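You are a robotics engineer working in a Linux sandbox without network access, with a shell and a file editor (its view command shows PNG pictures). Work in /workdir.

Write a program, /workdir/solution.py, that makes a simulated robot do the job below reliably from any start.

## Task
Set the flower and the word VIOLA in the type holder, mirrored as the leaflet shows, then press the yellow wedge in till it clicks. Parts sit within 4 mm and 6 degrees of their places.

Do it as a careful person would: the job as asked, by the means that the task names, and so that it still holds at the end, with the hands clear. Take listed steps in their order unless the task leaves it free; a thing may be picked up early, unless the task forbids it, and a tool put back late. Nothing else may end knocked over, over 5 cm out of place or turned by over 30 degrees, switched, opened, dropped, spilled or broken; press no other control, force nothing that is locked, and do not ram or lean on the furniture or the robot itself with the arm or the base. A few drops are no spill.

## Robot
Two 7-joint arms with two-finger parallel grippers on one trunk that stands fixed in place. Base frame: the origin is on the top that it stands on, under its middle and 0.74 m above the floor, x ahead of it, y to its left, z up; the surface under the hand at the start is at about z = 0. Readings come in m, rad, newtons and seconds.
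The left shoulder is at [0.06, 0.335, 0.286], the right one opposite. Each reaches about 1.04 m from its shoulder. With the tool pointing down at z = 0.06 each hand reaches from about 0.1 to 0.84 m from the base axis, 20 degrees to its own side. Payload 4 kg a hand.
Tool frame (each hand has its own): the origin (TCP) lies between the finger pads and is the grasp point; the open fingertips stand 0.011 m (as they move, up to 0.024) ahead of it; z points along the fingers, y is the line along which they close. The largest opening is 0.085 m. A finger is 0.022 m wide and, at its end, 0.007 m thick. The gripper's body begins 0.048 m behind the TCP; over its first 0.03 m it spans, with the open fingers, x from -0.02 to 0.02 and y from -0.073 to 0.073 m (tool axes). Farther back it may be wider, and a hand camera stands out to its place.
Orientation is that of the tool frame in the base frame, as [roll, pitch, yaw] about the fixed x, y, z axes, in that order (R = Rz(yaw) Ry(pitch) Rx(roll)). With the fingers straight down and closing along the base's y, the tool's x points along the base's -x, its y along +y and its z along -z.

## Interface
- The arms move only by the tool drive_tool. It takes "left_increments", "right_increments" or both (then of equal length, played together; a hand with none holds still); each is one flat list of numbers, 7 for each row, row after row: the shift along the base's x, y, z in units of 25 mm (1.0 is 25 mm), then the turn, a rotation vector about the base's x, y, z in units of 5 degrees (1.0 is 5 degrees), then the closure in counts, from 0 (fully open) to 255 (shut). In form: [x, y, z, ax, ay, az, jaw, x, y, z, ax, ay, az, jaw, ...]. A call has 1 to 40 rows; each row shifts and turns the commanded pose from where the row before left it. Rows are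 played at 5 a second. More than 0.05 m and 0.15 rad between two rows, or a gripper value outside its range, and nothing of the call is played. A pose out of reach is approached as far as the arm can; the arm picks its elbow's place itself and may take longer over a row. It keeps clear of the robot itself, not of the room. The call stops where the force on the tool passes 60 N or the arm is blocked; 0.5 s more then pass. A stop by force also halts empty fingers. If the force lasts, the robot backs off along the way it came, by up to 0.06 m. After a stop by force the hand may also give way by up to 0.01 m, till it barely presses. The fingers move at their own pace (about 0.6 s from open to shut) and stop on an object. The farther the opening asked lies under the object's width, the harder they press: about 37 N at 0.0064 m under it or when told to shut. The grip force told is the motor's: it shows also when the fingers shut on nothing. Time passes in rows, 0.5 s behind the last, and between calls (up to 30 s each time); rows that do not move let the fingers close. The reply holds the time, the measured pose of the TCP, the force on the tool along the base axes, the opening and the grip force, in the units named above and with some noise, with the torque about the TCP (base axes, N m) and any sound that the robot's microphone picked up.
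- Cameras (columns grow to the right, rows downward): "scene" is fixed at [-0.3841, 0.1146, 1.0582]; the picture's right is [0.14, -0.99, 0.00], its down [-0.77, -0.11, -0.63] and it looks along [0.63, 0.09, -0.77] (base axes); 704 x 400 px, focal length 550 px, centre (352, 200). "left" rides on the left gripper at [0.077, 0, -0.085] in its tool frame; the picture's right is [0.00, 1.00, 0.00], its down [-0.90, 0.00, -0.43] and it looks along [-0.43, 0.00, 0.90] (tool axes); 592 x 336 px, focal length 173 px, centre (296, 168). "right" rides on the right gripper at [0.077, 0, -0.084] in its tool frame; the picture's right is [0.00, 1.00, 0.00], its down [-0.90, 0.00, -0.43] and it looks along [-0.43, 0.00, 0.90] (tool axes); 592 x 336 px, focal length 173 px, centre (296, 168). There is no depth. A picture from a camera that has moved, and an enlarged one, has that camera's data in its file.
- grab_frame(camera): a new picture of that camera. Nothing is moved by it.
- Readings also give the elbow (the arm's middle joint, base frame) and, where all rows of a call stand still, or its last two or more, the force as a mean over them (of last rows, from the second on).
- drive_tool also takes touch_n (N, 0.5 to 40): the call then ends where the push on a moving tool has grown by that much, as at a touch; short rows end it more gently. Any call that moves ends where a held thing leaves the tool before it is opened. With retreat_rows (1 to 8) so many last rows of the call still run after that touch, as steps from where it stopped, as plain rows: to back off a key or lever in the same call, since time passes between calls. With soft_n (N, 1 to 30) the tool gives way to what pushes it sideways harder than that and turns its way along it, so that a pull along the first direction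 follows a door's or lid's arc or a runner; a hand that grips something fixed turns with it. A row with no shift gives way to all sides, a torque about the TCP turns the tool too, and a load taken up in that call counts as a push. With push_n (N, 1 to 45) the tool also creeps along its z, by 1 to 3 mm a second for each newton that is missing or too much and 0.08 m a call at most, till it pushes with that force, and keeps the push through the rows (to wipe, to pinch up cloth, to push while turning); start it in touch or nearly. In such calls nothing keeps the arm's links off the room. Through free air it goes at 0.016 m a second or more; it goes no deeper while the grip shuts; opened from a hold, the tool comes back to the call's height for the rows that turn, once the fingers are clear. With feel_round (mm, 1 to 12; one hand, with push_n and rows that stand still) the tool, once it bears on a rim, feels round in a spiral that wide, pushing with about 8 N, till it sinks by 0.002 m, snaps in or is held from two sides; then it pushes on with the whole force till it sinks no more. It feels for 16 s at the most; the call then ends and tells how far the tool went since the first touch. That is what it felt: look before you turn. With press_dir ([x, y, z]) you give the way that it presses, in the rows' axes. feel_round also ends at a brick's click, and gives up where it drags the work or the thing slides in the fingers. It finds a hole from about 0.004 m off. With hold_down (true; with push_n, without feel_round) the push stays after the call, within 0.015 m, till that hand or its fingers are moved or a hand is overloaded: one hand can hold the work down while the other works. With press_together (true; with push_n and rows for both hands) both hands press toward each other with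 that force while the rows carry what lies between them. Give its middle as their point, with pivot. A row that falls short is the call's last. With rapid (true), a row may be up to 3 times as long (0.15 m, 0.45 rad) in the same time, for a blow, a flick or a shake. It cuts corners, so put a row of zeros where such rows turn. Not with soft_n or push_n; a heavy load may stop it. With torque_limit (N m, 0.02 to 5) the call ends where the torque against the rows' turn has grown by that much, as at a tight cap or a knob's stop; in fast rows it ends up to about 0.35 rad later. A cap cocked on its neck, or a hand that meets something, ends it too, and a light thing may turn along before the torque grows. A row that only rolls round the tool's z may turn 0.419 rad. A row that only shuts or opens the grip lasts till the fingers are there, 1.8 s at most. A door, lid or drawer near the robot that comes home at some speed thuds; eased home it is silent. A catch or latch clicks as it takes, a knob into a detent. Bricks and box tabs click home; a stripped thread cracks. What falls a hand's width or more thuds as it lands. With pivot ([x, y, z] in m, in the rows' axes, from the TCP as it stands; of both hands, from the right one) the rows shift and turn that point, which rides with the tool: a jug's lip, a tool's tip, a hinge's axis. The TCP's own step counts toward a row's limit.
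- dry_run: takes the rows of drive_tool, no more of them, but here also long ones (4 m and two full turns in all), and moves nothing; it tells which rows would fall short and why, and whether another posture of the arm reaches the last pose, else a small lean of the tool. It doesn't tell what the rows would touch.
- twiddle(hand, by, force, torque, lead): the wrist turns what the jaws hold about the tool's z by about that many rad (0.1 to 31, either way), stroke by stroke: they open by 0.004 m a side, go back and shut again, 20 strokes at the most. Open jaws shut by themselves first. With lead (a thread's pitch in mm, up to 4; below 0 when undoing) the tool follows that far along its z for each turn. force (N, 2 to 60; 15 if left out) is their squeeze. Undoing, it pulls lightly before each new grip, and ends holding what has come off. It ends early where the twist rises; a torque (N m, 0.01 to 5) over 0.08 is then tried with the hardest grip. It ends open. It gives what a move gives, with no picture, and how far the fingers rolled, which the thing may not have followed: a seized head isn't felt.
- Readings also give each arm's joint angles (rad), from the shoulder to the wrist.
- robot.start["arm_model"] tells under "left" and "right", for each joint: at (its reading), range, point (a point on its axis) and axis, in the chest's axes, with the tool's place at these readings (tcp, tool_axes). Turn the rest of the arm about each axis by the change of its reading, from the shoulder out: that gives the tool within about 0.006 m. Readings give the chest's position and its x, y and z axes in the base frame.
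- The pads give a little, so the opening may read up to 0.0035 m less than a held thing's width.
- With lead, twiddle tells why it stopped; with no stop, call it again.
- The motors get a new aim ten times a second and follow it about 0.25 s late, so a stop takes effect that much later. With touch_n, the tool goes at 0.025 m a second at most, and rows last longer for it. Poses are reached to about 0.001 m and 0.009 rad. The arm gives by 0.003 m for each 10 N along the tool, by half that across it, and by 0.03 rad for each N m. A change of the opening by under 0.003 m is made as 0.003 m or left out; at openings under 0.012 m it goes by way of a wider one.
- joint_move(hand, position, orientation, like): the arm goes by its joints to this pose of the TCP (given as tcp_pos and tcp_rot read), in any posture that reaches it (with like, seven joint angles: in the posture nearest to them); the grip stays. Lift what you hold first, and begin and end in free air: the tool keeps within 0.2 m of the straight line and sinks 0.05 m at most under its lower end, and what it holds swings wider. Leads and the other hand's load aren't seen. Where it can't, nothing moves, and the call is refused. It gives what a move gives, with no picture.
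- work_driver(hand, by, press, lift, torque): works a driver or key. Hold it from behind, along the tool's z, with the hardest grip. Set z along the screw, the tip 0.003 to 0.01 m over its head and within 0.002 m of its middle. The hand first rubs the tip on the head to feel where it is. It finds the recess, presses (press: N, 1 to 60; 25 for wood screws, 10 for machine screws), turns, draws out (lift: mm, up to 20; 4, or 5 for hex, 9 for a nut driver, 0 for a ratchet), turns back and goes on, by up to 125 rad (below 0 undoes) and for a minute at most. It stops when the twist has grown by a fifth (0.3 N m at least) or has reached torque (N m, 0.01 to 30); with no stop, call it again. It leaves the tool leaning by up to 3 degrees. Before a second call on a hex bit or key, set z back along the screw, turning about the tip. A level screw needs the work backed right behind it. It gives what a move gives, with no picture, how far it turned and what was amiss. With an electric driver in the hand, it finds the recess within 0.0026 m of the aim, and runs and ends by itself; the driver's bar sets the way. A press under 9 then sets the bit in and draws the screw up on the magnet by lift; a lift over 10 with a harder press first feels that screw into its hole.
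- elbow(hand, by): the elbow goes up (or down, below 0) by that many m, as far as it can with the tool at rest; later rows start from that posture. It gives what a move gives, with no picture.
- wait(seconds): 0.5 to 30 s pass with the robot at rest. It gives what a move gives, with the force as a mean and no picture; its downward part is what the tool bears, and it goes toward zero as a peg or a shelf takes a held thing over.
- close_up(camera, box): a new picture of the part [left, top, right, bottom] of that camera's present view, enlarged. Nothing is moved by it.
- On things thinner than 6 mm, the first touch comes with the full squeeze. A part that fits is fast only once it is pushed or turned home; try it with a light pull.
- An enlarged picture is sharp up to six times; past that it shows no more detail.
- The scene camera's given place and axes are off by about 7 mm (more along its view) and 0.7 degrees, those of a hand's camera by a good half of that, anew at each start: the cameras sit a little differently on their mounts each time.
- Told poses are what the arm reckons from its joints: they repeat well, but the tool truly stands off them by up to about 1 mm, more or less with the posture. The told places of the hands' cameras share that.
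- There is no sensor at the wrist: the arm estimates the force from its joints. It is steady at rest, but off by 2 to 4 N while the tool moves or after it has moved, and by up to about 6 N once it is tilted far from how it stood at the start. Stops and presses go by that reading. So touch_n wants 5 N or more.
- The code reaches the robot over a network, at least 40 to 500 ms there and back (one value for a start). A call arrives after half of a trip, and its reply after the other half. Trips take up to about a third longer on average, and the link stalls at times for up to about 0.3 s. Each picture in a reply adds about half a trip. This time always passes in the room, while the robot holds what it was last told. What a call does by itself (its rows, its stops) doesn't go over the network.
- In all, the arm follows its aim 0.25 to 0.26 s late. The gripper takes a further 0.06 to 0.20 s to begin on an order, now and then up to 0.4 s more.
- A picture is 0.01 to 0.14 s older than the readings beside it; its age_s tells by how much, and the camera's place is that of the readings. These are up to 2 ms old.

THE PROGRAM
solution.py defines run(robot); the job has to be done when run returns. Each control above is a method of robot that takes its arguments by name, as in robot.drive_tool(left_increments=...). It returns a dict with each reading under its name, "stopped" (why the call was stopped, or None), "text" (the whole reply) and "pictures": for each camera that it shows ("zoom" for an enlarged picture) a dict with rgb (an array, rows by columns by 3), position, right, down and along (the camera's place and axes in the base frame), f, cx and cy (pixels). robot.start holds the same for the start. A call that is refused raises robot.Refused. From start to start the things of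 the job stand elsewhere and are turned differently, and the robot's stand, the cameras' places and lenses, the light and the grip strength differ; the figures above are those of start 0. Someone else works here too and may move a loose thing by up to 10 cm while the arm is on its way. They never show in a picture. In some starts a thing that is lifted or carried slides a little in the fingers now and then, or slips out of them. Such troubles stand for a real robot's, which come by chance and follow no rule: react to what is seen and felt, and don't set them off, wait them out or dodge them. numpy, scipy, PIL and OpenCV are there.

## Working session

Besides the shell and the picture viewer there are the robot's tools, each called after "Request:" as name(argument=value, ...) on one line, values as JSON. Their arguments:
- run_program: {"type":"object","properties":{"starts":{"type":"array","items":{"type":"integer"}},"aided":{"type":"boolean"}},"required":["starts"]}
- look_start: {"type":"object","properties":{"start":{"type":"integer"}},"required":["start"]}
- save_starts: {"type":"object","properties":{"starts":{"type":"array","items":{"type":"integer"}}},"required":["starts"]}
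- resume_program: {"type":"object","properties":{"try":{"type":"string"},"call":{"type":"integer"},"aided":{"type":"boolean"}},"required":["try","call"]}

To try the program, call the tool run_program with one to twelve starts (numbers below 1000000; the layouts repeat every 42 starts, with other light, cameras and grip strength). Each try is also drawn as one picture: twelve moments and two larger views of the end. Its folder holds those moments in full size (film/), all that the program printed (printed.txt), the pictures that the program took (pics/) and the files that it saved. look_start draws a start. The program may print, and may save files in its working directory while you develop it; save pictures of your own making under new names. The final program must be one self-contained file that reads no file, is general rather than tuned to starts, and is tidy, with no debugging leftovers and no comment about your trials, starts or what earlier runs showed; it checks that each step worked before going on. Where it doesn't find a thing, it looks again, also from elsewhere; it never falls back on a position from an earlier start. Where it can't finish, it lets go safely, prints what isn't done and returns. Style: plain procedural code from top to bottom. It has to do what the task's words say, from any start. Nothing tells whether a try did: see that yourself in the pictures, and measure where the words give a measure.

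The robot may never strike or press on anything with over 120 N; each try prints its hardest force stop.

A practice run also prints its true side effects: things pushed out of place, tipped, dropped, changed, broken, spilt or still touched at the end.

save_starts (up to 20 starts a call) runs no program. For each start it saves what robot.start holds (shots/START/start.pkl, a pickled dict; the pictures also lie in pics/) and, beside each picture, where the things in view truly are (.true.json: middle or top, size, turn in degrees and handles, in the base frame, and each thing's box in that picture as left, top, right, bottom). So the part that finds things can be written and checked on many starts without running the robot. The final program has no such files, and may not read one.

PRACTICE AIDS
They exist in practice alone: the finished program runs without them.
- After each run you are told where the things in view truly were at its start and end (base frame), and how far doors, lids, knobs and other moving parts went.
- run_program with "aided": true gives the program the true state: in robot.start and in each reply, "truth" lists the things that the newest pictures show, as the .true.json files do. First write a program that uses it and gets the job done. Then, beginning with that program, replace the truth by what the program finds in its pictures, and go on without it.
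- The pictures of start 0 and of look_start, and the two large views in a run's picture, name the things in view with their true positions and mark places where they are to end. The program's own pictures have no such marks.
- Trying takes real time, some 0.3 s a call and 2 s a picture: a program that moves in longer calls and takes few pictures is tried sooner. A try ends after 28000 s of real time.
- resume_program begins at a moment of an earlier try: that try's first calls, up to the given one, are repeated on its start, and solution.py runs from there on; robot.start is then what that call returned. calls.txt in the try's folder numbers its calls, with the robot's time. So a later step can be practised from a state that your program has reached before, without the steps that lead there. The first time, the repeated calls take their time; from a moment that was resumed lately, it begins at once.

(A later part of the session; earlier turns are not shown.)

```bash
cd /workdir && cat src/f_holder.py src/g_search.py src/h_plan.py
```

```text
# ---------------------------------------------------------------- finding the holder

def holder_solids(margin=0.0):
    """The holder's plate and its four walls."""
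    boxes = [((0, 0, 7.5), (99, 35, 7.5)), ((0, 19.5, 21), (79, 4, 5.5)), ((0, -19.5, 21), (79, 4, 5.5)),
             ((73.5, 0, 21), (5.5, 15, 5.5)), ((-73.5, 0, 21), (5.5, 15, 5.5))]
    return [] if JOB.holder is None else [
        solid(JOB.holder @ pose_of(position=np.array(middle) * MM), np.array(half) * MM, margin) for middle, half in boxes]


def holder_edges():
    """The edges of the holder's walls, brass stop and plate: along it (x from, x to, y, z) and across it (x, y, z)."""
    along = [(-100, 100, 23.6, 26.7), (-100, 100, 25, 16), (-85, 85, 15.7, 27), (-85, 85, 14.3, 16), (68, 79.3, 14.6, 27),
             (-125, 125, 35.3, 15.8), (-125, 125, 35.5, 1.9)]
    across = [(68.3, 17, 27), (79.1, 17, 27), (-68.8, 17, 27), (-79.7, 26, 27), (99.1, 42, 15.8), (-99.1, 42, 15.8)]
    return np.concatenate([pieces((start, side * y, z), (end, side * y, z), int((end - start) / 12) + 1)
                           for start, end, y, z in along for side in (-1, 1)]
                          + [pieces((x, -y, z), (x, y, z), 6) for x, y, z in across]) * MM


def fit_holder(view, shift, turns, least=0):
    """Lay the holder on a picture, up to this shift and by one of these turns from where it was; tells whether it fits.

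    Spots on the brass stop, the white dot and the letters already set give the rough place; at least
    so many have to show their colour. The edges give the exact place. The faint ends alone do not
    tell the place along the channel, so that is kept when no spot is in view.
    """
    def shown(points):
        return in_sight(view, apply(JOB.holder, points) + 0.5 * MM * UP, holder_solids() + in_hand)

    start, seen, light = JOB.holder, materials(view), view.rgb.min(2)
    in_hand, covered = [], np.zeros(seen.shape, np.uint8)
    if JOB.held:
        in_hand = [part_solid(JOB.held.name, view.tool @ JOB.held.pose)]
        covered = cv2.dilate(sketch(covered, view, JOB.held.name, view.tool @ JOB.held.pose), disc(3))
    steps = np.arange(-shift, shift + 0.1 * MM, 1 * MM)
    offsets = pose_of(about(2, turns)[:, None], grid(steps, steps, [0]).reshape(-1, 3)).reshape(-1, 4, 4)
    marks = [(grid((70, 77), (-12, 0, 12), [RIM / MM]).reshape(-1, 3) * MM, np.isin(seen, WARM)),
             (grid((87, 91), (-2, 2), [17]).reshape(-1, 3) * MM, light > 1.5 * np.median(light))]
    marks += [(apply(slot_of(name), model_of(name).strokes), seen == RED) for name in JOB.set if FACES[name]]
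    hits, due = np.zeros(len(offsets)), 0
    for points, mask in marks:
        pixels = project(view, apply(start @ offsets, points))
        usable = shown(points) & (sample(covered == 0, pixels).mean(0) > 0.95)
        hits, due = hits + sample(mask, pixels[:, usable]).sum(1), due + usable.sum()
    likely = offsets[hits > hits.max() - 1.5 if due > 2 else np.abs(offsets[:, 0, 3]) < 0.1 * MM]
    JOB.holder = start @ likely[len(likely) // 2]
    edges = holder_edges()
    edges, size = edges[shown(edges.mean(1))], pixel_size(view, start[:3, 3])
    ends = np.array([(-STOP, 0, 0), (STOP, 0, 0)])
    handicaps = 3 * np.linalg.norm(apply(likely, ends) - ends, axis=2).sum(1) / shift
    rough = best_on_edges(view, edges, start @ likely, max(0.8 * MM / size, 1), handicaps)
    pose, share = fit_edges(view, edges, rough, np.array([2 * (due > 2), 2, 0, 0, 0, 20]) * MM, 1.5 * MM / size)
    JOB.share = share, hits.max(), due
    fits = share > 0.35 and hits.max() >= max(least, due / 2 - 2)
    JOB.holder = pose if fits else start
    return fits


def refit_holder(view):
    return fit_holder(view, 6 * MM, np.arange(-2, 3) * DEG)


def find_holder(view):
    """Seek the holder in a wide picture as a dark bar on the table, then measure it in an enlarged one."""
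    step = 5 * MM
    spots = grid(np.arange(-0.1, 0.8, step), np.arange(-0.8, 0.8, step), [FLOOR])[:, :, 0]
    pixels = project(view, spots)
    on_table = sample(materials(view) == TABLE, pixels) * (on_map(JOB.to_tall, spots) > 0)
    light = np.log(sample(view.rgb[..., 1], pixels) + 6)
    around = cv2.GaussianBlur(light * on_table, (0, 0), 10) / (cv2.GaussianBlur(on_table, (0, 0), 10) + 1e-3)
    dark = np.float32(np.clip(around - light, -0.4, 0.4) * on_table)
    offsets, yaws = grid(*[np.arange(-24, 25) * step] * 2, [0])[:, :, 0], np.arange(0, 180, 4) * DEG
    scores = np.array([cv2.filter2D(dark, -1, np.float32((np.abs(offsets @ about(2, yaw)) < (0.1, 0.036, 1)).all(2)))
                       for yaw in yaws])
    which, row, column = np.unravel_index(scores.argmax(), scores.shape)
    before, JOB.holder = JOB.holder, pose_of(about(2, yaws[which]), spots[row, column] * [1, 1, 0])
    close = look_at(view.hand, JOB.holder[:3, 3], 0.42)
    turns = np.arange(-8, 9, 2) * DEG
    if fit_holder(close, 28 * MM, np.r_[turns, turns + np.pi], 5.5) and fit_holder(close, 2 * MM, turns / 8):
        return True
    JOB.holder = before
    return False
# ---------------------------------------------------------------- finding the parts

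def resting_turns():
    """The ways to lie on the table: upright, on each of the four sides, upside down."""
    return [np.eye(3), about(1, -90 * DEG), about(0, 90 * DEG), about(0, np.pi), about(1, 90 * DEG), about(0, -90 * DEG)]


def support_under(point):
    """The height of what a part at this point rests on."""
    x, y, _ = np.abs(apply(np.linalg.inv(JOB.holder), point)[0]) / MM
    return FLOOR if x < 62 and y < 5 else RIM if x < 80 and y < 24 else FLOOR if x < 100 and y < 35 else 0


def strangers(view):
    """Where a picture shows wood or yellow that no known part accounts for: (point, whether yellow)."""
    size, seen = view.pose[2, 3] / view.f, materials(view)
    known = cv2.dilate(sketch_known(np.zeros(seen.shape, np.uint8), view), disc(int(4 * MM / size) + 1))
    rest = cv2.morphologyEx(np.uint8(np.isin(seen, WARM) & (known == 0)), cv2.MORPH_OPEN, disc(int(3 * MM / size)))
    _, labels, stats, middles = cv2.connectedComponentsWithStats(rest)
    beside_table = labels[cv2.dilate(bare_table(view), disc(int(5 * MM / size) + 3)) > 0]
    found = []
    for label in 1 + np.argsort(-stats[1:, cv2.CC_STAT_AREA]):
        blob = labels == label
        depth = cv2.distanceTransform(np.uint8(blob), cv2.DIST_L2, 3)
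        core = np.argwhere(depth >= 0.7 * depth.max())[:, ::-1]
        pixel = core[np.linalg.norm(core - middles[label], axis=1).argmin()] + 0.5
        point = on_plane(view, pixel, 13 * MM * UP)
        slant = view.f / np.linalg.norm([*(pixel - view.centre), view.f])
        area = blob.sum() * pixel_size(view, point) ** 2 * slant / MM ** 2
        in_room = pixel_size(view, point) > 0 and on_map(JOB.to_edge, point) > 0.02 and on_map(JOB.to_tall, point) > 0
        if 120 < area < 5000 and in_room and (label in beside_table or support_under(on_plane(view, pixel, 0.04 * UP))):
            found.append((point, np.mean(seen[blob] == YELLOW) > 0.4))
    return found


def identify(view, point, yellow):
    """Note which part lies at a point of a close picture, if any does.

    Only a block that has gone missing can lie on its side or face, so that is tried last and for those alone.
    """
    blocks, turns = [name for name in WIDTHS if name not in JOB.set], resting_turns()
    upright = [(name, turns[0]) for name in blocks]
    fallen = [(name, turn) for name in blocks if name in LINE and name not in JOB.places for turn in turns[1:]]
    supports = {support_under(on_plane(view, project(view, point), (height + 13 * MM) * UP) + shift)
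                for height in (0, RIM) for shift in grid(*[(-8 * MM, 0, 8 * MM)] * 2, [0]).reshape(-1, 3)}
    fits, share = [], 0
    for kinds in [[('wedge', turn) for turn in turns[:4]]] if yellow else [upright, fallen]:
        for support in supports if kinds and share < 0.72 else []:
            score, name, pose = recognise(view, point, kinds, support)
            if support_under(pose[:3, 3]) == support and gaps_to(obstacles(name), pose[None, :3, 3]) > 1 * MM:
                fits.append((score, name, pose))
        if fits:
            _, name, pose = max(fits, key=lambda fit: fit[0])
            share = agreement(view, name, pose)
    if fits and share > (0.7 if yellow or turns_needed(pose) else 0.55):
        if apart(JOB.holder, pose)[0] < apart(JOB.holder, JOB.places.get(name, pose))[0] + 0.15:
            JOB.places[name] = pose


def identify_round(view, middle, radius):
    """Note all unknown parts that a close picture shows round a point."""
    tried = []
    for _ in range(8):
        fresh = [(point, yellow) for point, yellow in strangers(view) if np.linalg.norm(point - middle) < radius
                 and all(np.linalg.norm(point - old) > 8 * MM for old in tried)]
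        if not fresh:
            return
        tried.append(fresh[0][0])
        identify(view, *fresh[0])


def scan(view, wanted=lambda point: True):
    """Look closely at each thing in a wide picture that is not yet accounted for."""
    for point, _ in strangers(view):
        if wanted(point) and apart(JOB.holder, pose_of(position=point))[0] < 0.7:
            identify_round(look_at(view.hand, point, 0.14), point, 0.04)


def lookouts():
    """Take the hands to one lookout after the other, and give a wide picture from each."""
    for posture, hand in product(LOOKOUTS, HANDS):
        if park(other_hand(hand)) and travel(hand, posture):
            yield look(hand)


def survey():
    """Calibrate the cameras, map the room, and find the holder and the parts."""
    for hand in HANDS:
        rise(hand, 0.36)
    views = []
    for hand in HANDS + HANDS:
        park(hand)
    for hand in HANDS:
        calibrated = calibrate(hand)
        views.append(look(hand))
        if not travel(hand, LOOKOUTS[0]) or not (calibrated or calibrate(hand)):
            raise Trouble(f'the {hand} camera cannot be calibrated')
        views.append(look(hand))
        learn_tint(views[-1])
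    map_room(views)
    views = views[1::2]
    if not any(find_holder(view) for view in views) and not any(find_holder(view) for view in lookouts()):
        raise Trouble('the type holder is not to be seen')
    for view in views:
        if apart(view.tool, tool_pose(view.hand))[0] < 0.01:
            scan(view, lambda point: view.hand == 'right' or point[1] > 0)


def search(name, hand):
    """Find a part whose place is not known: from where the hand is, then from the lookouts."""
    if name not in JOB.places and hand:
        scan(look(hand))
    views = lookouts()
    while name not in JOB.places:
        view = next(views, None)
        if view is None:
            raise Trouble(f'the {name} is not to be seen')
        find_holder(view)
        scan(view)
# ---------------------------------------------------------------- planning a move

def slot_of(name):
    """Where a part is to end, in the holder's frame; the wedge goes into the middle of what is left."""
    face = STOP - sum(2 * HALF[other][0] for other in LINE[:LINE.index(name)])
    return pose_of(position=((face - STOP) / 2 if name == 'wedge' else face - HALF[name][0], 0, FLOOR + HALF[name][2]))


def twins(name, pose):
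    """The poses that look the same as this one."""
    return [pose, pose @ pose_of(about(2, np.pi))] if name in REVERSIBLE else [pose]


def turns_needed(pose):
    """How many quarter turns a part is from standing upright."""
    return round(1 - pose[2, 2])


@lru_cache(maxsize=None)
def grips_of(name):
    """The ways to hold a part, each with the tool's pose in the part's frame.

    The pads stay clear of any face that the part may rest on. In a grip that is to set the part,
    they also stay above the holder's walls and off the neighbour.
    """
    half, grips = HALF[name], []
    for across, angle, flip in product((1, 0), np.arange(0, 360, 10) * DEG, (0, np.pi)):
        rotation = about(2, (1 - across) * np.pi / 2) @ about(1, angle) @ about(2, flip)
        tip, (sin, _, cos) = 6 * MM * rotation[:, 2], rotation[:, 2] * [1, 1, -1]
        for down in np.vstack([np.eye(3), -np.eye(3)]):
            if down @ rotation[:, 2] > np.cos(51 * DEG):
                tip -= down * max(tip @ down + PAD * abs(down @ rotation[:, 0]) + 2 * MM - abs(down @ half), 0)
        sets = across == 1 and cos > np.cos(31 * DEG)
        if sets:
            overhang = PAD * cos + 11.5 * MM * max(-sin, 0) / cos + (3 * MM if name == 'wedge' else 1 * MM)
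            tip = np.array([0 if name == LINE[0] else min(half[0] - overhang, 0), 0, 12.5 * MM + PAD * abs(sin) - half[2]])
        pose = pose_of(rotation, tip - TIP * rotation[:, 2])
        pad = apply(pose, grid(np.arange(-10.5, 11), [0], np.arange(-10, 23)).reshape(-1, 3) * MM)
        area = (np.abs(pad) < half).all(1).sum()
        if area > 35:
            grips.append(SimpleNamespace(pose=pose, width=2 * half[across], sets=sets, cost=max(130 - area, 0) / 80))
    return grips


def suits(grip, pose):
    """Whether a grip comes from above, with level jaws and the camera clear of the table, when the part lies so."""
    camera_side, sideways, upward = pose[2, :3] @ grip.pose[:3, :3]
    return abs(sideways) < 0.1 and -upward > np.cos((53 if camera_side > 0 else 43) * DEG)


def obstacles(name):
    return [part_solid(*part) for part in known_parts() if part[0] != name] + holder_solids(-1.5 * MM)


def finger_room(name, tool, gap):
    """How near the gripper comes to other things on its way straight down to a pose."""
    balls = tool_balls(gap)
    centres = apply(tool, balls[:, :3]) + np.arange(0, 0.04, 0.006)[:, None, None] * UP
    return (gaps_to(obstacles(name), centres) - balls[:, 3]).min()


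def stance(hand, name, pose, grip):
    """The postures, with their costs, from which a hand can come straight down on a part; or None."""
    low, gap = pose @ grip.pose, grip.width + PLAY
    if any(hand == who and np.less(apart(low, where), (0.012, 5 * DEG)).all() for who, where in JOB.barred):
        return None
    room = finger_room(name, low, gap)
    high = postures(hand, above(low)) if room > 1.5 * MM else []
    if len(high) == 0:
        return None
    halfway = settle(hand, high, shifted(low, PLUNGE * UP))[0]
    down, there = settle(hand, halfway, low)
    way = np.vstack([high, halfway, down])
    slack = joint_room(hand, way).reshape(3, -1).min(0)
    free = clearance(hand, way, gap, -1, JOB.parked[other_hand(hand)]).reshape(3, -1).min(0)
    good = there & (slack > 0.06) & (free > 0) & (np.abs(down - high).max(1) < 0.6)
    lean = np.arccos(np.clip(-low[2, 2], -1, 1)) * (1.5 if low[2, 0] < 0 else 1)
    shoulder, elbow = link_frames(hand, down)[:, (1, 3), 2, 3].T
    costs = (4 * np.maximum(0.3 - slack, 0) + 30 * np.maximum(0.03 - free, 0) - 2 * (elbow - shoulder - 0.42)
             + lean + grip.cost + 150 * max(6 * MM - room, 0) * (not (grip.sets and pose[2, 3] > 0.025)))
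    return SimpleNamespace(hand=hand, grip=grip, pose=pose, joints=high[good], costs=costs[good]) if good.any() else None


def link(pick, drop):
    """The cheapest move made of a stance to take a part and one to put it down."""
    costs = ((pick.costs + 0.1 * np.abs(pick.joints - joints_of(pick.hand)).sum(1))[:, None] + drop.costs
             + 0.15 * np.abs(pick.joints[:, None] - drop.joints).sum(2))
    i, j = np.unravel_index(costs.argmin(), costs.shape)
    return SimpleNamespace(hand=pick.hand, grip=pick.grip, start=pick.pose, goal=drop.pose, first=pick.joints[i],
                           second=drop.joints[j], cost=costs[i, j], sets=False)


def picks(name, pose, wanted):
    """The stances for taking a part, with the hands and grips that are wanted."""
    for hand, grip, twin in product(HANDS, grips_of(name), twins(name, pose)):
        if (grip.sets or twin is pose) and suits(grip, twin) and wanted(hand, grip):
            yield from filter(None, [stance(hand, name, twin, grip)])


def righter_rests(grip, pose):
    return [turn for turn in resting_turns() if turns_needed(turn) < turns_needed(pose) and suits(grip, turn)]


def free_spots(name, near):
    """Spots of bare table with room all round, the handiest first."""
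    spots = grid(np.arange(0.2, 0.61, 0.05), np.arange(-0.5, 0.51, 0.05), [0]).reshape(-1, 3)
    room = np.min([gaps_to(obstacles(name), spots), on_map(JOB.to_thing, spots) + 0.03, on_map(JOB.to_tall, spots) - 0.05,
                   on_map(JOB.to_edge, spots)], 0)
    detour = np.linalg.norm(spots - near, axis=1) + np.linalg.norm(spots - JOB.holder[:3, 3], axis=1)
    return spots[room > 0.07][np.argsort((detour + 2 * np.abs(spots[:, 0] - 0.38))[room > 0.07])]


def drops(name, pick, rests, spot):
    """The moves that take a part to a spot of the table, resting in one of the given ways."""
    for rest, yaw in product(rests, np.arange(0, 360, 30) * DEG):
        pose = pose_of(about(2, yaw) @ rest, spot + height_of(name, rest) * UP)
        drop = stance(pick.hand, name, pose, pick.grip)
        if drop:
            yield link(pick, drop)


def plan(name):
    """The next move of a part: to its slot if that can be done, else to a spot from where it can go on; or None."""
    def useful(pose):
        if turns_needed(pose):
            return picks(name, pose, lambda hand, grip: righter_rests(grip, pose))
        return picks(name, pose, lambda hand, grip: seats.get((hand, id(grip))))

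    start, slot = JOB.places[name], JOB.holder @ slot_of(name)
    seats = {(hand, id(grip)): stance(hand, name, slot, grip) for hand in HANDS for grip in grips_of(name) if grip.sets}
    if not any(seats.values()):
        return None
    ways = list(useful(start))
    if ways and not turns_needed(start):
        move = min((link(pick, seats[pick.hand, id(pick.grip)]) for pick in ways), key=lambda move: move.cost)
        move.sets = True
        return move
    for ways in (ways, picks(name, start, lambda hand, grip: True)):
        ways, options = sorted(ways, key=lambda pick: pick.costs.min())[:6], []
        for spot in free_spots(name, start[:3, 3])[:30:2]:
            moves = [move for pick in ways for move in drops(name, pick, righter_rests(pick.grip, start) or [
                turn for turn in resting_turns() if turn[2] @ pick.pose[2, :3] > 0.9], spot)]
            for move in sorted(moves, key=lambda move: move.cost)[:12]:
                options += [(move.cost + pick.costs.min() + (0 if turns_needed(move.goal) else seats[pick.hand, id(pick.grip)].costs.min()), move)
                            for pick in useful(move.goal)]
            if len({id(move) for _, move in options}) > 12:
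                break
        if options:
            return min(options, key=lambda option: option[0])[1]
    return None
```

```bash
cd /workdir && cat src/i_work.py src/z_dev.py
```

```text
# ---------------------------------------------------------------- handling the parts

def holding():
    """Whether the part is still between the fingers."""
    return JOB.held is not None and abs(gap_of(JOB.held.hand) - JOB.held.grip.width) < 5 * MM


def approach(hand, posture, low):
    """Take a hand to its posture over a pose; where it cannot get there and down, that pose is barred to it."""
    if park(other_hand(hand)) and travel(hand, posture) and in_reach(hand, low):
        return True
    if JOB.held is None or holding():
        JOB.barred.append((hand, low))
    return False


def look_again(hand, name):
    """Measure a part and its neighbours anew from close by; tells whether the part is still there."""
    middle = JOB.places.pop(name)[:3, 3]
    near = {other: JOB.places.pop(other) for other, pose in list(JOB.places.items()) if np.linalg.norm(pose[:3, 3] - middle) < 0.065}
    identify_round(look_at(hand, middle, 0.17), middle, 0.07)
    JOB.places = {**near, **JOB.places}
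    return name in JOB.places


def take(name, move):
    """Pick a part up as planned, unless it lies otherwise than was thought."""
    hand, gap = move.hand, move.grip.width + PLAY
    set_jaws(hand, gap)
    if not approach(hand, move.first, move.start @ move.grip.pose) or not look_again(hand, name):
        return False
    pose = min(twins(name, JOB.places[name]), key=lambda twin: apart(twin, move.start)[1])
    low = pose @ move.grip.pose
    if np.greater(apart(pose, move.start), (0.012, 10 * DEG)).any() or finger_room(name, low, gap) < 1 * MM:
        return False
    drive(hand, shifted(low, PLUNGE * UP))
    if drive(hand, low, 5 * MM, touch_n=7) < 3 * MM:
        set_jaws(hand, 0)
        JOB.held = SimpleNamespace(hand=hand, name=name, grip=move.grip, pose=np.linalg.inv(move.grip.pose))
    else:
        JOB.barred.append((hand, low))
    if holding():
        del JOB.places[name]
    else:
        JOB.held = None
        set_jaws(hand, gap)
    retreat(hand, low)
    return holding()


def measure_held():
    """See how the held part sits between the pads, since it may have slid or turned."""
    held = JOB.held
    taken = tool_pose(held.hand) @ np.linalg.inv(held.grip.pose)
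    view = look_at(held.hand, taken[:3, 3], 0.085)
    aside, down, turn = grid(np.arange(-6, 6.1, 0.5) * MM, np.arange(-4, 14.1, 0.5) * MM, np.arange(-24, 25, 3) * DEG).reshape(-1, 3).T
    hinge = view.tool[:3, 1]
    trials = pose_of(Rotation.from_rotvec(np.outer(turn, hinge)).as_matrix() @ taken[:3, :3],
                     taken[:3, 3] + np.outer(aside, np.cross(hinge, UP)) - np.outer(down, UP))
    handicaps = np.abs(aside) / (1.2 * MM) + np.abs(down) / (3 * MM) + np.abs(turn) / (5 * DEG)
    best = best_on_edges(view, visible_edges(view, held.name, taken), trials, 0.4 * MM / pixel_size(view, taken[:3, 3]), handicaps)
    held.pose = between(view.tool, best)
    JOB.share = agreement(view, held.name, best), between(taken, best)


def lower(goal):
    """Bring the held part straight down to a pose until it bears on something; tells how far above the pose it is."""
    hand, low = JOB.held.hand, goal @ np.linalg.inv(JOB.held.pose)
    drive(hand, shifted(low, PLUNGE * UP))
    if holding():
        drive(hand, shifted(low, -9 * MM * UP), 3 * MM, touch_n=6)
    return tool_pose(hand)[2, 3] - low[2, 3]


def release():
    """Open the jaws a little and lift the hand clear."""
    hand = JOB.held.hand
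    set_jaws(hand, JOB.held.grip.width + PLAY)
    JOB.held = None
    retreat(hand, JOB.aims[hand])


def set_down(move):
    """Put the held part on the table as planned; tells whether that was done."""
    name = JOB.held.name
    if not approach(move.hand, move.second, move.goal @ move.grip.pose) or not holding():
        return False
    measure_held()
    height = lower(move.goal)
    if holding() and height < 6 * MM:
        release()
        JOB.places[name] = move.goal
        return True
    if holding():
        JOB.barred.append((move.hand, move.goal @ move.grip.pose))
    retreat(move.hand, move.goal @ move.grip.pose)
    return False


def put_aside():
    """Put the held part on any free spot of the table."""
    hand, name, grip = JOB.held.hand, JOB.held.name, JOB.held.grip
    here = SimpleNamespace(hand=hand, grip=grip, pose=None, joints=joints_of(hand)[None], costs=np.zeros(1))
    rests = sorted((turn for turn in resting_turns() if suits(grip, turn)), key=lambda turn: turn[2] @ grip.pose[:3, 2])[:1]
    for spot in free_spots(name, tool_pose(hand)[:3, 3])[:24:3]:
        move = min(drops(name, here, rests, spot), key=lambda move: move.cost, default=None)
        if not holding() or (move and set_down(move)):
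            return


def check_holder(hand):
    """Measure the holder anew from above it; tells whether it is where it was."""
    return refit_holder(look(hand, (120, 25, 472, 225)))


def seat(move):
    """Lower the held part into the channel and slide it up to its neighbour; tells whether it was left there."""
    hand, name, slot = move.hand, JOB.held.name, slot_of(JOB.held.name)
    if not approach(hand, move.second, move.goal @ move.grip.pose):
        return False
    standoff = 0 if name == 'wedge' else STANDOFF
    for nudge in np.array([(0, 0, 0), (-1, 0, 0), (0, 1, 0), (0, -1, 0), (1, 0, 0)]) * 1.5 * MM:
        if not holding():
            return False
        measure_held()
        if not check_holder(hand):
            JOB.doubt = True
            return False
        tips = apply(np.linalg.inv(JOB.held.pose), np.array([(-PAD, 0, TIP), (PAD, 0, TIP)]))
        if tips[:, 2].min() + HALF[name][2] < 8 * MM or (JOB.set and tips[:, 0].max() > HALF[name][0] + 3 * MM):
            return False
        JOB.clicked = False
        height = lower(JOB.holder @ shifted(slot, nudge - (standoff, 0, 0)))
        if holding() and height < (8 * MM if name == 'wedge' else 5.5 * MM):
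            if name != 'wedge':
                drive(hand, shifted(tool_pose(hand), 0.7 * MM * UP))
                drive(hand, shifted(JOB.aims[hand], (standoff + 8 * MM) * JOB.holder[:3, 0]), 1 * MM, touch_n=6)
            release()
            JOB.places[name] = JOB.holder @ slot
            return True
        retreat(hand, move.goal @ move.grip.pose)
    JOB.barred.append((hand, move.goal @ move.grip.pose))
    return False


def offset_of(view, name, least):
    """How far a block is seen off its slot, along and across the channel.

    It is infinite if the block is turned round, or if less than the given share of it shows the right colour.
    """
    slot, line = JOB.holder @ slot_of(name), JOB.set
    guesses = [(name, slot @ pose_of(about(2, turn))) for turn in ([0] if name in REVERSIBLE else [0, np.pi])]
    JOB.set = [other for other in line if other != name]
    pose = matches(view, slot[:3, 3], guesses, 6 * MM, 0.3 * MM)[0][2]
    JOB.set = line
    seen_top, due_top = (apply(either, HALF[name] * UP)[0] for either in (pose, slot))
    offset = (on_plane(view, project(view, seen_top), due_top) - due_top) @ slot[:3, :2]
    JOB.share = agreement(view, name, pose), *(offset / MM)
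    return offset if agreement(view, name, pose) > least and apart(slot, pose)[1] < 1 else np.full(2, np.inf)


def seen_set(view, name, least):
    """Whether a picture shows a part in its slot; the block before it fixes the holder's place along the channel."""
    along = 0 if name == LINE[0] else offset_of(view, LINE[LINE.index(name) - 1], least)[0]
    if np.isfinite(along):
        JOB.holder = shifted(JOB.holder, along * JOB.holder[:3, 0])
    if name == 'wedge':
        top = apply(JOB.holder @ slot_of(name), grid((-5, 0, 5), (-11, 0, 11), [15]).reshape(-1, 3) * MM)
        JOB.share = sample(materials(view) == YELLOW, project(view, top)).mean(), 0, 0
        return sample(materials(view) == YELLOW, project(view, top)).mean() > 0.85
    return np.abs(offset_of(view, name, least)).max() < 3.3 * MM


def set_part(name):
    """Move a part, and move it again as long as needed, till it is seen in its slot."""
    hand, fresh_starts = None, 2
    for _ in range(30):
        if JOB.doubt:
            if not any(find_holder(view) for view in lookouts()):
                raise Trouble('the type holder is not to be seen')
            JOB.doubt = False
        search(name, hand)
        move = plan(name)
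        if move is None:
            if not fresh_starts:
                raise Trouble(f'the {name} cannot be reached')
            hand, fresh_starts, JOB.barred = None, fresh_starts - 1, []
            del JOB.places[name]
            continue
        hand = move.hand
        if take(name, move) and (seat(move) if move.sets else set_down(move)) and move.sets:
            del JOB.places[name]
            if seen_set(look_at(hand, move.goal[:3, 3], 0.16), name, 0.65):
                JOB.set.append(name)
                return hand
        if holding():
            put_aside()
        if holding():
            break
        JOB.held = None
    raise Trouble(f'the {name} could not be set')


def press_wedge(hand):
    """Press on the wedge with the shut fingers, harder each time, till it clicks."""
    top = JOB.holder @ shifted(slot_of('wedge'), HALF['wedge'][2] * UP)
    for force in (20, 28, 36, 40):
        set_jaws(hand, 0)
        rotation = JOB.aims[hand][:3, :3]
        lowest = TIP * rotation[:, 2] - PAD * np.clip(10 * rotation[2, 0], -1, 1) * rotation[:, 0]
        touch = pose_of(rotation, top[:3, 3] - 1 * MM * top[:3, 0] - lowest)
        drive(hand, shifted(touch, 0.01 * UP))
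        drive(hand, shifted(touch, -0.025 * UP), 2 * MM, touch_n=force)
        rise(hand, touch[2, 3] + 0.02)
        if JOB.clicked:
            return
    raise Trouble('the wedge did not click')


def inspect():
    """Look at the finished line from above; gives the parts that are not seen in their slots."""
    wrong = list(LINE)
    for view in lookouts():
        close = look_at(view.hand, JOB.holder[:3, 3], 0.3)
        if refit_holder(close):
            wrong = [name for name in wrong if not seen_set(close, name, 0.4)]
        if not wrong:
            break
    return wrong


def let_go():
    """Put down whatever is still held and take both hands away."""
    if holding():
        put_aside()
    if holding():
        hand = JOB.held.hand
        drive(hand, shifted(JOB.aims[hand], -JOB.aims[hand][2, 3] * UP), 5 * MM, touch_n=6)
        release()
    for hand in HANDS + HANDS:
        park(hand)
    for hand in HANDS:
        set_jaws(hand, OPEN)


def run(robot):
    start = robot.start
    vars(JOB).update(robot=robot, reading=start, closure=dict.fromkeys(HANDS, 0), mounts=dict.fromkeys(HANDS, MOUNT), tints={},
                     arms={hand: read_arm(start['arm_model'][hand], start['chest position']) for hand in HANDS},
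                     to_wall=np.ones(CELLS), to_tall=-np.ones(CELLS), back=np.zeros(3), holder=None, doubt=False, places={}, set=[], barred=[],
                     held=None, clicked=False)
    JOB.aims = {hand: tool_pose(hand) for hand in HANDS}
    JOB.parked = {hand: robot_solids(hand, PARK) for hand in HANDS}
    try:
        survey()
        for name in LINE:
            hand = set_part(name)
        press_wedge(hand)
        wrong = inspect()
        print('Not seen in place: ' + ', '.join(wrong) if wrong else 'The line is set and the wedge has clicked.')
    except Trouble as trouble:
        print(f'Not done, because {trouble}. Still to set: {", ".join(name for name in LINE if name not in JOB.set) or "nothing"}.')
    let_go()

# ================= DEV ONLY
import pickle as _pk, time as _tm, warnings as _wn
_wn.simplefilter('ignore',UserWarning)
_LOG=[]; _OUT=None
_NM={'flower':'flower block','wedge':'yellow wedge','holder':'type holder',**{c:f'letter {c.lower()} block' for c in 'VIOLATF'}}
def dbg(*a):
    if _OUT: print('%6.1f'%JOB.reading['t'],*a,file=_OUT,flush=True)
def _wrap(name,show=None,pre=None):
    f=globals()[name]
    def g(*a,**k):
        if pre: dbg('>',name,pre(*a,**k))
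        t=_tm.process_time(); r=f(*a,**k)
        if show:
            try: dbg(name,show(r,*a,**k),'cpu %.1f'%(_tm.process_time()-t) if _tm.process_time()-t>2 else '')
            except Exception as e: dbg(name,'dbgerr',repr(e))
        return r
    globals()[name]=g
def _ps(T):
    if T is None: return None
    return '(%.1f %.1f %.1f|%.1f %.1f %.1f)'%(*(T[:3,3]*1000),*Rotation.from_matrix(T[:3,:3]).as_euler('xyz',degrees=True))
def _pv(T):
    return '(%.1f %.1f %.1f|%.1f %.1f %.1f)'%(*(T[:3,3]*1000),*Rotation.from_matrix(T[:3,:3]).as_rotvec(degrees=True))
def _tr(name,pose):
    t=_TR.get(_NM[name])
    if t is None or pose is None: return ''
    yaw=(np.degrees(np.arctan2(pose[1,1],pose[0,1]))-90-t['yaw']+90)%180-90
    return 'TE(%.1f %.1f|%.1f) z%.1f'%(*((pose[:2,3]-t['centre'][:2])*1000),yaw,t['centre'][2]*1000)
def _look(r,hand,box=None):
    r.truth=_TR.copy(); r.t=JOB.reading['t']; r.gap=gap_of(hand); r.name='%d%s'%(len(_LOG),hand[0]); r.reading={k:v for k,v in JOB.reading.items() if k.startswith(('left','right')) or k=='t'}
    r.ctx={k:_pk.loads(_pk.dumps(getattr(JOB,k,None))) for k in ('places','holder','set','held')}; r.who=_who(); _LOG.append(r); return r.name,r.who
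def _who():
    import sys; f=sys._getframe(); n=[]
    while f: n.append(f.f_code.co_name); f=f.f_back
    return [x for x in n if x not in ('g','_who','_look','look','look_at')][0]
_TR={}
class _Rob:
    def __init__(s,r): s._r=r
    def __getattr__(s,n):
        f=getattr(s._r,n)
        if n in('start','Refused'): return f
        def g(**k):
            try: r=f(**k)
            except s._r.Refused as e: dbg('REFUSED',n,e); raise
            if 'truth' in r and r.get('pictures'): _TR.clear(); _TR.update({t['name']:t for t in r['truth']})
            ex=[l[:170] for l in r['text'].split('\n') if 'joints allow' not in l and 'times; it has' not in l and 'every row is' not in l and 'changed by as much' not in l and 'taken' not in l and l and not l.startswith(('left_','right_','t:','chest','truth'))]
            if ex: dbg('   TEXT',n,ex)
            if n=='joint_move':
                dq=np.array(r[k['hand']+'_joint angles'])-k['like']
                if np.abs(dq).max()>0.15: dbg('   DQ',dq.round(2))
            return r
        return g
def _tilt(T): return round(np.degrees(np.arccos(min(1,-T[2,2])))*np.sign(T[2,0]))
def _sh(): return [_pv(x) if np.ndim(x)==2 else round(float(x),2) for x in JOB.share]
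_wrap('look',_look)
_wrap('drive',lambda r,h,goal,*a,**k:(h[0],'z%.1f'%(goal[2,3]*1000),'err',((tool_pose(h)-goal)[:3,3]*1000).round(1).tolist(),'F',JOB.reading[h+'_contact_force'],'gap',gap_of(h),'STOP' if JOB.reading['stopped'] else '',k))
_wrap('set_jaws',lambda r,h,g:(h[0],round(g*1000,1),gap_of(h),JOB.reading[h+'_finger_force']))
_wrap('travel',lambda r,h,q:(h[0],r,q.round(2).tolist(),_ps(tool_pose(h))))
_wrap('route',lambda r,h,q,a:None if r is None else len(r))
_wrap('calibrate',lambda r,h:(h,r,_pv(between(MOUNT,JOB.mounts[h]))))
_wrap('plan',lambda m,n:'NOPLAN' if m is None else (n,m.hand,'sets' if m.sets else 'STAGE',round(m.grip.width*1000),_tilt(m.start@m.grip.pose),_tilt(m.goal@m.grip.pose),_ps(m.start),_ps(m.goal),round(float(m.cost),1)))
_wrap('take',lambda r,n,m:(n,r))
_wrap('seat',lambda r,m:r)
_wrap('set_down',lambda r,m:r)
_wrap('lower',lambda r,g:round(r*1000,1))
_wrap('measure_held',lambda r:(_sh(),_tr(JOB.held.name,tool_pose(JOB.held.hand)@JOB.held.pose)))
_wrap('fit_holder',lambda r,*a:(r,_sh(),_ps(JOB.holder),_tr('holder',JOB.holder)))
_wrap('seen_set',lambda r,v,n,l:(n,bool(r),_sh(),_tr('holder',JOB.holder)))
_wrap('recognise',lambda r,v,p,k,s:(r[1],len(k),s,round(r[0]*1e6),round(float(agreement(v,r[1],r[2])),2),round(float(fit_part(v,r[1],r[2],np.zeros(6))[1]),2)))
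_ident=identify
def identify(view,point,yellow):
    old=dict(JOB.places); r=_ident(view,point,yellow)
    dbg('identify',(point[:2]*1000).round().tolist(),yellow,r,[(n,_ps(p),round(float(agreement(view,n,p)),2),_tr(n,p)) for n,p in JOB.places.items() if old.get(n) is not p])
    return r
for _n in ('put_aside','inspect','let_go','press_wedge','search'): _wrap(_n,None,lambda *a:a)
_run=run
def run(robot):
    global _OUT
    _OUT=open('out.txt','w')
    try: _run(_Rob(robot))
    finally: dbg('END cpu',round(_tm.process_time())); _pk.dump((_LOG,robot.start,{k:v for k,v in vars(JOB).items() if k!='robot'}),open('log.pkl','wb'))
```

```bash
cd /workdir && for f in dev.py tools.py v1.py v5.py v11.py t8.py t20.py sm.py lg.sh ed.py; do echo "=== $f"; cat $f; done; ls runs | tail -5; ls runs/* | tail -30
```

```text
=== dev.py
import glob,pickle,sys,time
from tools import *
def src(*names):
    return ''.join(open('/workdir/src/'+n+'.py').read() for n in names)
ALL=sorted(os.path.basename(f)[:-3] for f in glob.glob('/workdir/src/[a-w]_*.py'))
exec(compile(src(*ALL),'prog','exec'))
S13=(0,1,4,7,9,10,11,12,24,25,28,29)
NM={'flower block':'flower','yellow wedge':'wedge',**{f'letter {c.lower()} block':c for c in 'VIOLATF'}}
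def ps(T):
    if T is None: return None
    return '(%.1f %.1f %.1f|%.1f %.1f %.1f)'%(*(T[:3,3]*1000),*Rotation.from_matrix(T[:3,:3]).as_euler('xyz',degrees=True))
def true_pose(t):
    c=np.array(t['centre']); R=about(2,t['yaw']*DEG)
    if 'wedge' in t['name']: return pose_of(R@about(1,-90*DEG),[c[0],c[1],0.008])
    if 'holder' in t['name']: return pose_of(R,[c[0],c[1],0])
    return pose_of(R,[c[0],c[1],0.012])
def restore(run):
    L,st,J=log(run); vars(JOB).clear(); vars(JOB).update(J); JOB.robot=SimpleNamespace(start=st); return L
=== tools.py
import pickle, json, numpy as np, cv2
from PIL import Image
def load(s): return pickle.load(open(f'/workdir/shots/{s}/start.pkl','rb'))
def truth(s):
    t={}
    for c in ('scene','left','right'):
        for th in json.load(open(f'/workdir/shots/{s}/pics/000_{c}.true.json'))['things']: t[th['name']]=th
    return t
def montage(ims,cols,name,scale=1):
    h=max(i.shape[0] for i in ims); w=max(i.shape[1] for i in ims)
    rows=(len(ims)+cols-1)//cols
    M=np.zeros((rows*h,cols*w,3),np.uint8)
    for k,i in enumerate(ims):
        if i.ndim==2: i=np.dstack([i]*3)
        M[(k//cols)*h:(k//cols)*h+i.shape[0],(k%cols)*w:(k%cols)*w+i.shape[1]]=i
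    if scale!=1: M=cv2.resize(M,None,fx=scale,fy=scale,interpolation=cv2.INTER_AREA if scale<1 else cv2.INTER_CUBIC)
    Image.fromarray(M).save(name)
import glob,os
def pics(run,pat='*'):
    out=[]
    for f in sorted(glob.glob(f'/workdir/runs/{run}/pics/{pat}.png')):
        d=json.load(open(f[:-4]+'.json')); d={k:(np.array(v) if isinstance(v,list) else v) for k,v in d.items()}
        d['rgb']=np.array(Image.open(f).convert('RGB')); d['name']=os.path.basename(f)[:-4]; out.append(d)
    return out
def label(p,gain=1):
    im=np.clip(p['rgb']*float(gain),0,255).astype(np.uint8).copy(); cv2.putText(im,p['name'],(3,14),0,0.5,(255,255,0),1); return im
def proj(p,X):
    v=np.asarray(X,float)-p['position']; z=v@p['along']
    return np.stack([p['cx']+p['f']*(v@p['right'])/z,p['cy']+p['f']*(v@p['down'])/z],-1)
def ray(p,u,v):
    d=p['along']+p['right']*(u-p['cx'])/p['f']+p['down']*(v-p['cy'])/p['f']; return d/np.linalg.norm(d)
def rect(p,c,yaw,z,hx,hy,res,grid=True,gain=1.5):
    xs=np.arange(-hx,hx,res); ys=np.arange(hy,-hy,-res); X,Y=np.meshgrid(xs,ys)
    ca,sa=np.cos(yaw),np.sin(yaw)
    W=np.stack([c[0]+ca*X-sa*Y,c[1]+sa*X+ca*Y,0*X+z],-1)
    uv=proj(p,W).astype(np.float32)-0.5
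    im=np.clip(cv2.remap(p['rgb'],uv[...,0],uv[...,1],cv2.INTER_CUBIC)*float(gain),0,255).astype(np.uint8)
    if grid:
        for g in np.arange(-30,31)*0.01:
            if abs(g)<hx: cv2.line(im,(int(round((g+hx)/res)),0),(int(round((g+hx)/res)),8),(255,0,255),1); cv2.putText(im,f'{g*1000:.0f}',(int((g+hx)/res)-8,20),0,0.35,(255,255,255),1)
            if abs(g)<hy: cv2.line(im,(0,int(round((hy-g)/res))),(8,int(round((hy-g)/res))),(255,0,255),1); cv2.putText(im,f'{g*1000:.0f}',(10,int((hy-g)/res)+4),0,0.35,(255,255,255),1)
    return im
def log(run): return pickle.load(open(f'/workdir/runs/{run}/log.pkl','rb'))
=== v1.py
from t3 import *
def setctx(v):
    for k,x in v.ctx.items(): setattr(JOB,k,pickle.loads(pickle.dumps(x)))
    JOB.reading=dict(v.reading)
def draw(v,name,pose,im=None,z=2,col=(0,0,255),gain=1.3):
    if im is None: im=cv2.resize(np.clip(v.rgb*gain,0,255).astype(np.uint8),None,fx=z,fy=z,interpolation=cv2.INTER_CUBIC)
    m=model_of(name)
    for e in project(v,apply(pose,m.edges.reshape(-1,3))).reshape(-1,2,2): cv2.line(im,*[tuple(np.int32((p*z-0.5)*16)) for p in e],col,1,shift=4)
    for o in m.relief[1]: cv2.polylines(im,[np.int32((project(v,apply(pose,o))*z-0.5)*16)],True,col,1,shift=4)
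    return im
if __name__=='__main__':
    L=restore(sys.argv[1]); ims=[]
    for i,v in enumerate(L):
        if v.who=='measure_held' and len(ims)<4:
            h=v.ctx['held']; h2=L[i+1].ctx['held']; print(v.rgb.shape,v.f)
            im=draw(v,h.name,v.tool@h.pose,z=1,col=(0,255,0)); ims.append(draw(v,h.name,v.tool@h2.pose,im,z=1))
    montage(ims,2,'m.png')
    ims=[]
    for i,v in enumerate(L):
        if v.who=='check_holder' and len(ims)<6: ims.append(hov(v,L[i+1].ctx['holder'],z=1))
    montage(ims,2,'m2.png')
=== v5.py
from v1 import *
L=restore(sys.argv[1]); a,b=map(float,sys.argv[2:4]); ims=[]
who=sys.argv[4].split(',') if len(sys.argv)>4 else None
for i,v in enumerate(L[:-1]):
    if a<=v.t<=b and (who is None or v.who in who):
        c=L[i+1].ctx; im=np.clip(v.rgb*1.3,0,255).astype(np.uint8)
        if v.who=='measure_held':
            im=draw(v,v.ctx['held'].name,v.tool@v.ctx['held'].pose,z=1,col=(0,255,0))
            if c['held'] is not None: im=draw(v,c['held'].name,v.tool@c['held'].pose,im,z=1)
        elif v.who in('check_holder','find_holder','inspect'): im=hov(v,c['holder'],z=1)
        else:
            for n,p in c['places'].items():
                if between(v.pose,p)[2,3]>0.04: im=draw(v,n,p,im,z=1)
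        cv2.putText(im,'%s %s %.0f'%(v.name,v.who,v.t),(3,16),0,0.6,(255,255,0),2); ims.append(im)
print(len(ims)); montage(ims[:12],3,'m.png',0.75)
=== v11.py
# replay holder refits (set_part + check_holder + inspect) with nominal set poses & noisy priors
from v1 import *
import dev
E={}
np.random.seed(0)
for run in sorted(sum([glob.glob('runs/'+a+'*') for a in sys.argv[1:]],[])):
    run=run[5:]; L=restore(run)
    for i,v in enumerate(L):
        if v.who in('check_holder','set_part','inspect') and 'type holder' in v.truth:
            setctx(v); tp=true_pose(v.truth['type holder'])
            JOB.set=list(JOB.set); name=LINE[min(len(JOB.set),6)]; JOB.places={}
            if v.who!='set_part':
                JOB.holder=tp@twist(np.r_[np.random.uniform(-.0025,.0025,2),0,0,0,np.random.uniform(-.012,.012)])
                r=refit_holder(v); H=JOB.holder; sh=JOB.share
            else: r=True; JOB.holder=H
            d=between(tp,JOB.holder); sl=slot_of(name); d2=between(tp@sl,JOB.holder@sl)
            e=[d2[0,3]*1000,d2[1,3]*1000,np.degrees(d[1,0]),0,0]; ok=True
            for name in {'set_part':[name],'inspect':LINE,'check_holder':[None]}[v.who]:
                if name:
                    ok=seen_set(v,name,0.4 if v.who=="inspect" else 0.65); sh=JOB.share; e[3:]=sh[1:]; e[0]=between(tp@sl,JOB.holder@sl)[0,3]*1000
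                E.setdefault(v.who,[]).append(list(e))
                if not r or not ok or abs(e[0])>2.8+(v.who=='inspect')*3 or abs(e[1])>1.2+(v.who=='inspect')*4 or abs(e[2])>1.5 or max(map(abs,e[3:]))>1.6 or (name and sh[0]<(0.99 if name=="wedge" else 0.55 if v.who=="inspect" else 0.78)): print(run,v.name,v.who,name or JOB.held.name,r,ok,np.round(e,1),np.round(sh,2))
for k,e in E.items(): e=np.array(e); print(k,len(e),'rms',np.sqrt((e**2).mean(0)).round(2),'max',np.abs(e).max(0).round(1))
=== t8.py
from t3 import *
import dev
# offline planning on all saved layouts, with true places and a room map from the truth
L=restore('013_start4'); base=dict(vars(JOB))
cells=grid(*(CORNER[i] + (np.arange(CELLS[i]) + 0.5) * CELL for i in (0, 1)), [0])[:, :, 0]
U={}
def setup(s):
    st=load(s); T=truth(s); JOB.reading=dict(st)
    for h in HANDS: JOB.reading[h+'_joint angles']=PARK
    JOB.holder=true_pose(T['type holder']); JOB.places={NM[n]:true_pose(t) for n,t in T.items() if n in NM}; JOB.set=[]; JOB.barred=[]
    JOB.parked={h:robot_solids(h,PARK) for h in HANDS}
    lf=T['leaflet']; JOB.to_tall=gaps_to([solid(pose_of(about(2,lf['yaw']*DEG),lf['centre']),np.array(lf['size'])/2+0.01)],cells)
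    a=lf['yaw']*DEG; u=about(2,a)[:,1]; u=u*np.sign(u@np.array(lf['centre'])) if lf['size'][1]<lf['size'][0] else about(2,a)[:,0]*np.sign(about(2,a)[:,0]@np.array(lf['centre'])); JOB.back=u; U[s]=u; JOB.to_wall=np.ones(CELLS); JOB.to_edge=np.ones(CELLS); JOB.to_thing=np.ones(CELLS)
    if s in S13:
        V=[v for v in log(f'013_start{s}')[0] if v.f<200]; JOB.tints={}; learn_tint(V[1]); learn_tint(V[3]); map_room(V)
def tilt(T): return np.degrees(np.arccos(min(1,-T[2,2])))*np.sign(T[2,0])
if __name__=='__main__':
  for s in map(int,sys.argv[1:]):
    setup(s); o=f'{s}:'; tm=0
    try:
      for name in LINE:
        if name not in JOB.places: o+=f' {name}?'; continue
        o+=f' {name[0]}'
        for k in range(4):
            t=time.time(); m=plan(name); tm=max(tm,time.time()-t)
            r=finger_room(name,m.start@m.grip.pose,m.grip.width+PLAY)*1000
            o+=f"[{m.hand[0]}{'' if m.grip.width>0.027 else 'x'} {tilt(m.start@m.grip.pose):.0f}"+(f">{tilt(m.goal@m.grip.pose):.0f}" if not m.sets else '')+(f' r{r:.0f}' if r<5 else '')+(f' c{m.cost:.0f}' if m.cost>4 else '')+']'
            JOB.reading[m.hand+'_joint angles']=m.second; JOB.reading[other_hand(m.hand)+'_joint angles']=PARK
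            JOB.places[name]=m.goal
            if m.sets: del JOB.places[name]; JOB.set.append(name); break
    except Trouble as e: o+=' TROUBLE '+str(e)
    print(o.replace('-0','0'),'t%.0f'%tm,flush=True)
=== t20.py
from v1 import *
L=restore('018_start20'); JOB.set=list(JOB.set)
for n,p in JOB.places.items(): print(n,ps(p))
ims=[v.rgb for v in L if v.who=='survey'][:4]; montage(ims,2,'m.png')
JOB.reading=dict(L[-1].reading)
q=joints_of('left'); robot=robot_solids('right',joints_of('right'))
print(clearance('left',np.linspace(q,PARK,12),gap_of('left'),LOW_THINGS,robot).round(3))
print(link_frames('left',np.linspace(q,PARK,12))[:,7,:3,3].round(2))
pose=JOB.places['I']
for hand in HANDS:
  for g in grips_of('I'):
    for tw in twins('I',pose):
      if suits(g,tw):
        low=tw@g.pose; high=postures(hand,shifted(low,HOVER*UP))
        if len(high)==0: continue
        down,there=settle(hand,settle(hand,high,shifted(low,HOVER/2*UP))[0],low)
        fr=clearance(hand,np.vstack([high,down]),g.width+PLAY,-1,JOB.parked[other_hand(hand)]).reshape(2,-1); sl=joint_room(hand,np.vstack([high,down])).reshape(2,-1).min(0)
        k=np.where(there&(sl>0.06),fr.min(0),-9).argmax()
        if fr[:,k].min()>-0.02: print(hand,round(g.width*1000),g.sets,low[:3,2].round(2),low[:3,0].round(2),'room',round(finger_room('I',low,g.width+PLAY)*1000,1),fr[:,k].round(3),sl[k].round(2),there[k])
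=== sm.py
# short per-run summary
import sys,re,glob
for pat in sys.argv[1:]:
  for d in sorted(glob.glob(f'/workdir/runs/{pat}*'),key=lambda d:int(d.split('start')[1])):
    o=[]
    try: lines=open(d+'/out.txt').read().replace('np.','').split('\n')
    except FileNotFoundError: continue
    for l in lines:
        m=re.match(r"\s*([\d.]+) +(.*)",l)
        if not m: continue
        t,l=m.groups()
        if 'NOPLAN' in l: o.append(' NOPLAN')
        elif l.startswith('plan'):
            a=re.match(r"plan \('(\w+)', '(\w)\w+', '(\w+)', (\d+), (-?\d+), (-?\d+)",l).groups()
            o.append(f"\n  {float(t):.0f}:{a[0][0]}" if not o or last!=a[0] else f" {float(t):.0f}:"); last=a[0]
            o.append(f"[{a[1]}{'' if a[3]=='28' else 'x'} {a[4]}"+('' if a[2]=='sets' else '>'+a[5])+']')
        elif 'left the tool' in l: o.append(' SLIP')
        elif l.startswith('take') and 'False' in l: o.append(' notake')
        elif l.startswith('lower'): o.append(' h'+l.split()[1])
        elif l.startswith('seat') and 'False' in l: o.append(' noseat')
        elif l.startswith('set_down') and 'False' in l: o.append(' nodown')
        elif l.startswith('fit_holder (False'): o.append(' NOFIT')
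        elif l.startswith('seen_set'):
            a=re.search(r"\[\S+ (\S+),",l)
            o.append((' ok' if ', True' in l else ' MISFIT')+(f'({a[1]})' if a else ''))
        elif l.startswith('measure_held'):
            a=re.search(r"'\((\S+) (\S+) (\S+)\|(\S+) (\S+) (\S+)\)",l); v=[float(x) for x in a.groups()]
            if max(map(abs,v[:3]))>2 or max(map(abs,v[3:]))>4: o.append(f' slid({v[0]},{v[2]},{v[4]:.0f})')
        elif 'REFUSED' in l: o.append(' REFUSED')
        elif l.startswith('travel') and 'False' in l: o.append(' notravel')
        elif 'DQ' in l and o and 'SLIP' not in o[-1]: o.append(' DQ')
        elif l.startswith('> ') and 'search' not in l: o.append(' >'+l.split()[1])
        elif 'TEXT' in l: o.append(' {'+l[l.index('['):][:50]+'}')
        elif l.startswith('END'): o.append(f' END t{t} cpu{l.split()[-1]}')
    s=''.join(o)
    s=re.sub(r"\n  \d+:(\w)\[(\w) (-?\d+)\] h(\S+) ok\((\S+)\)(?=\n)",r" \1\2\3:\4/\5",s)
    print(d.split('/')[-1],s)
=== lg.sh
#!/bin/bash
# compact log: lg.sh run from to
awk -v a=${2:-0} -v b=${3:-99999} '$1+0>=a && $1+0<=b' /workdir/runs/$1/out.txt | grep -v -e 'route 1' -e set_jaws -e "look (" -e '> search' -e recognise | sed -e 's/np\.//g; s/float32//g; s/float64//g; s/'"'"'//g; s/True_/True/' | grep -v -E 'drive.*, , \{\}\)' | cut -c1-${W:-200}
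=== ed.py
def sub(p,*pairs):
    p='/workdir/'+p; s=open(p).read()
    for a,b in pairs:
        assert a in s,(p,a)
        s=s.replace(a,b)
    open(p,'w').write(s)
def between(p,a,b,new):
    p='/workdir/'+p; s=open(p).read(); i=s.index(a); j=s.index(b,i+1) if b else len(s)
    open(p,'w').write(s[:i]+new+s[j:])
020_start23
020_start24
020_start25
020_start8
020_start9

runs/020_start25:
calls.txt
film
film.png
log.pkl
out.txt
pics
printed.txt
solution.py

runs/020_start8:
calls.txt
film
film.png
log.pkl
out.txt
pics
printed.txt
solution.py

runs/020_start9:
calls.txt
film
film.png
log.pkl
out.txt
pics
printed.txt
solution.py
```

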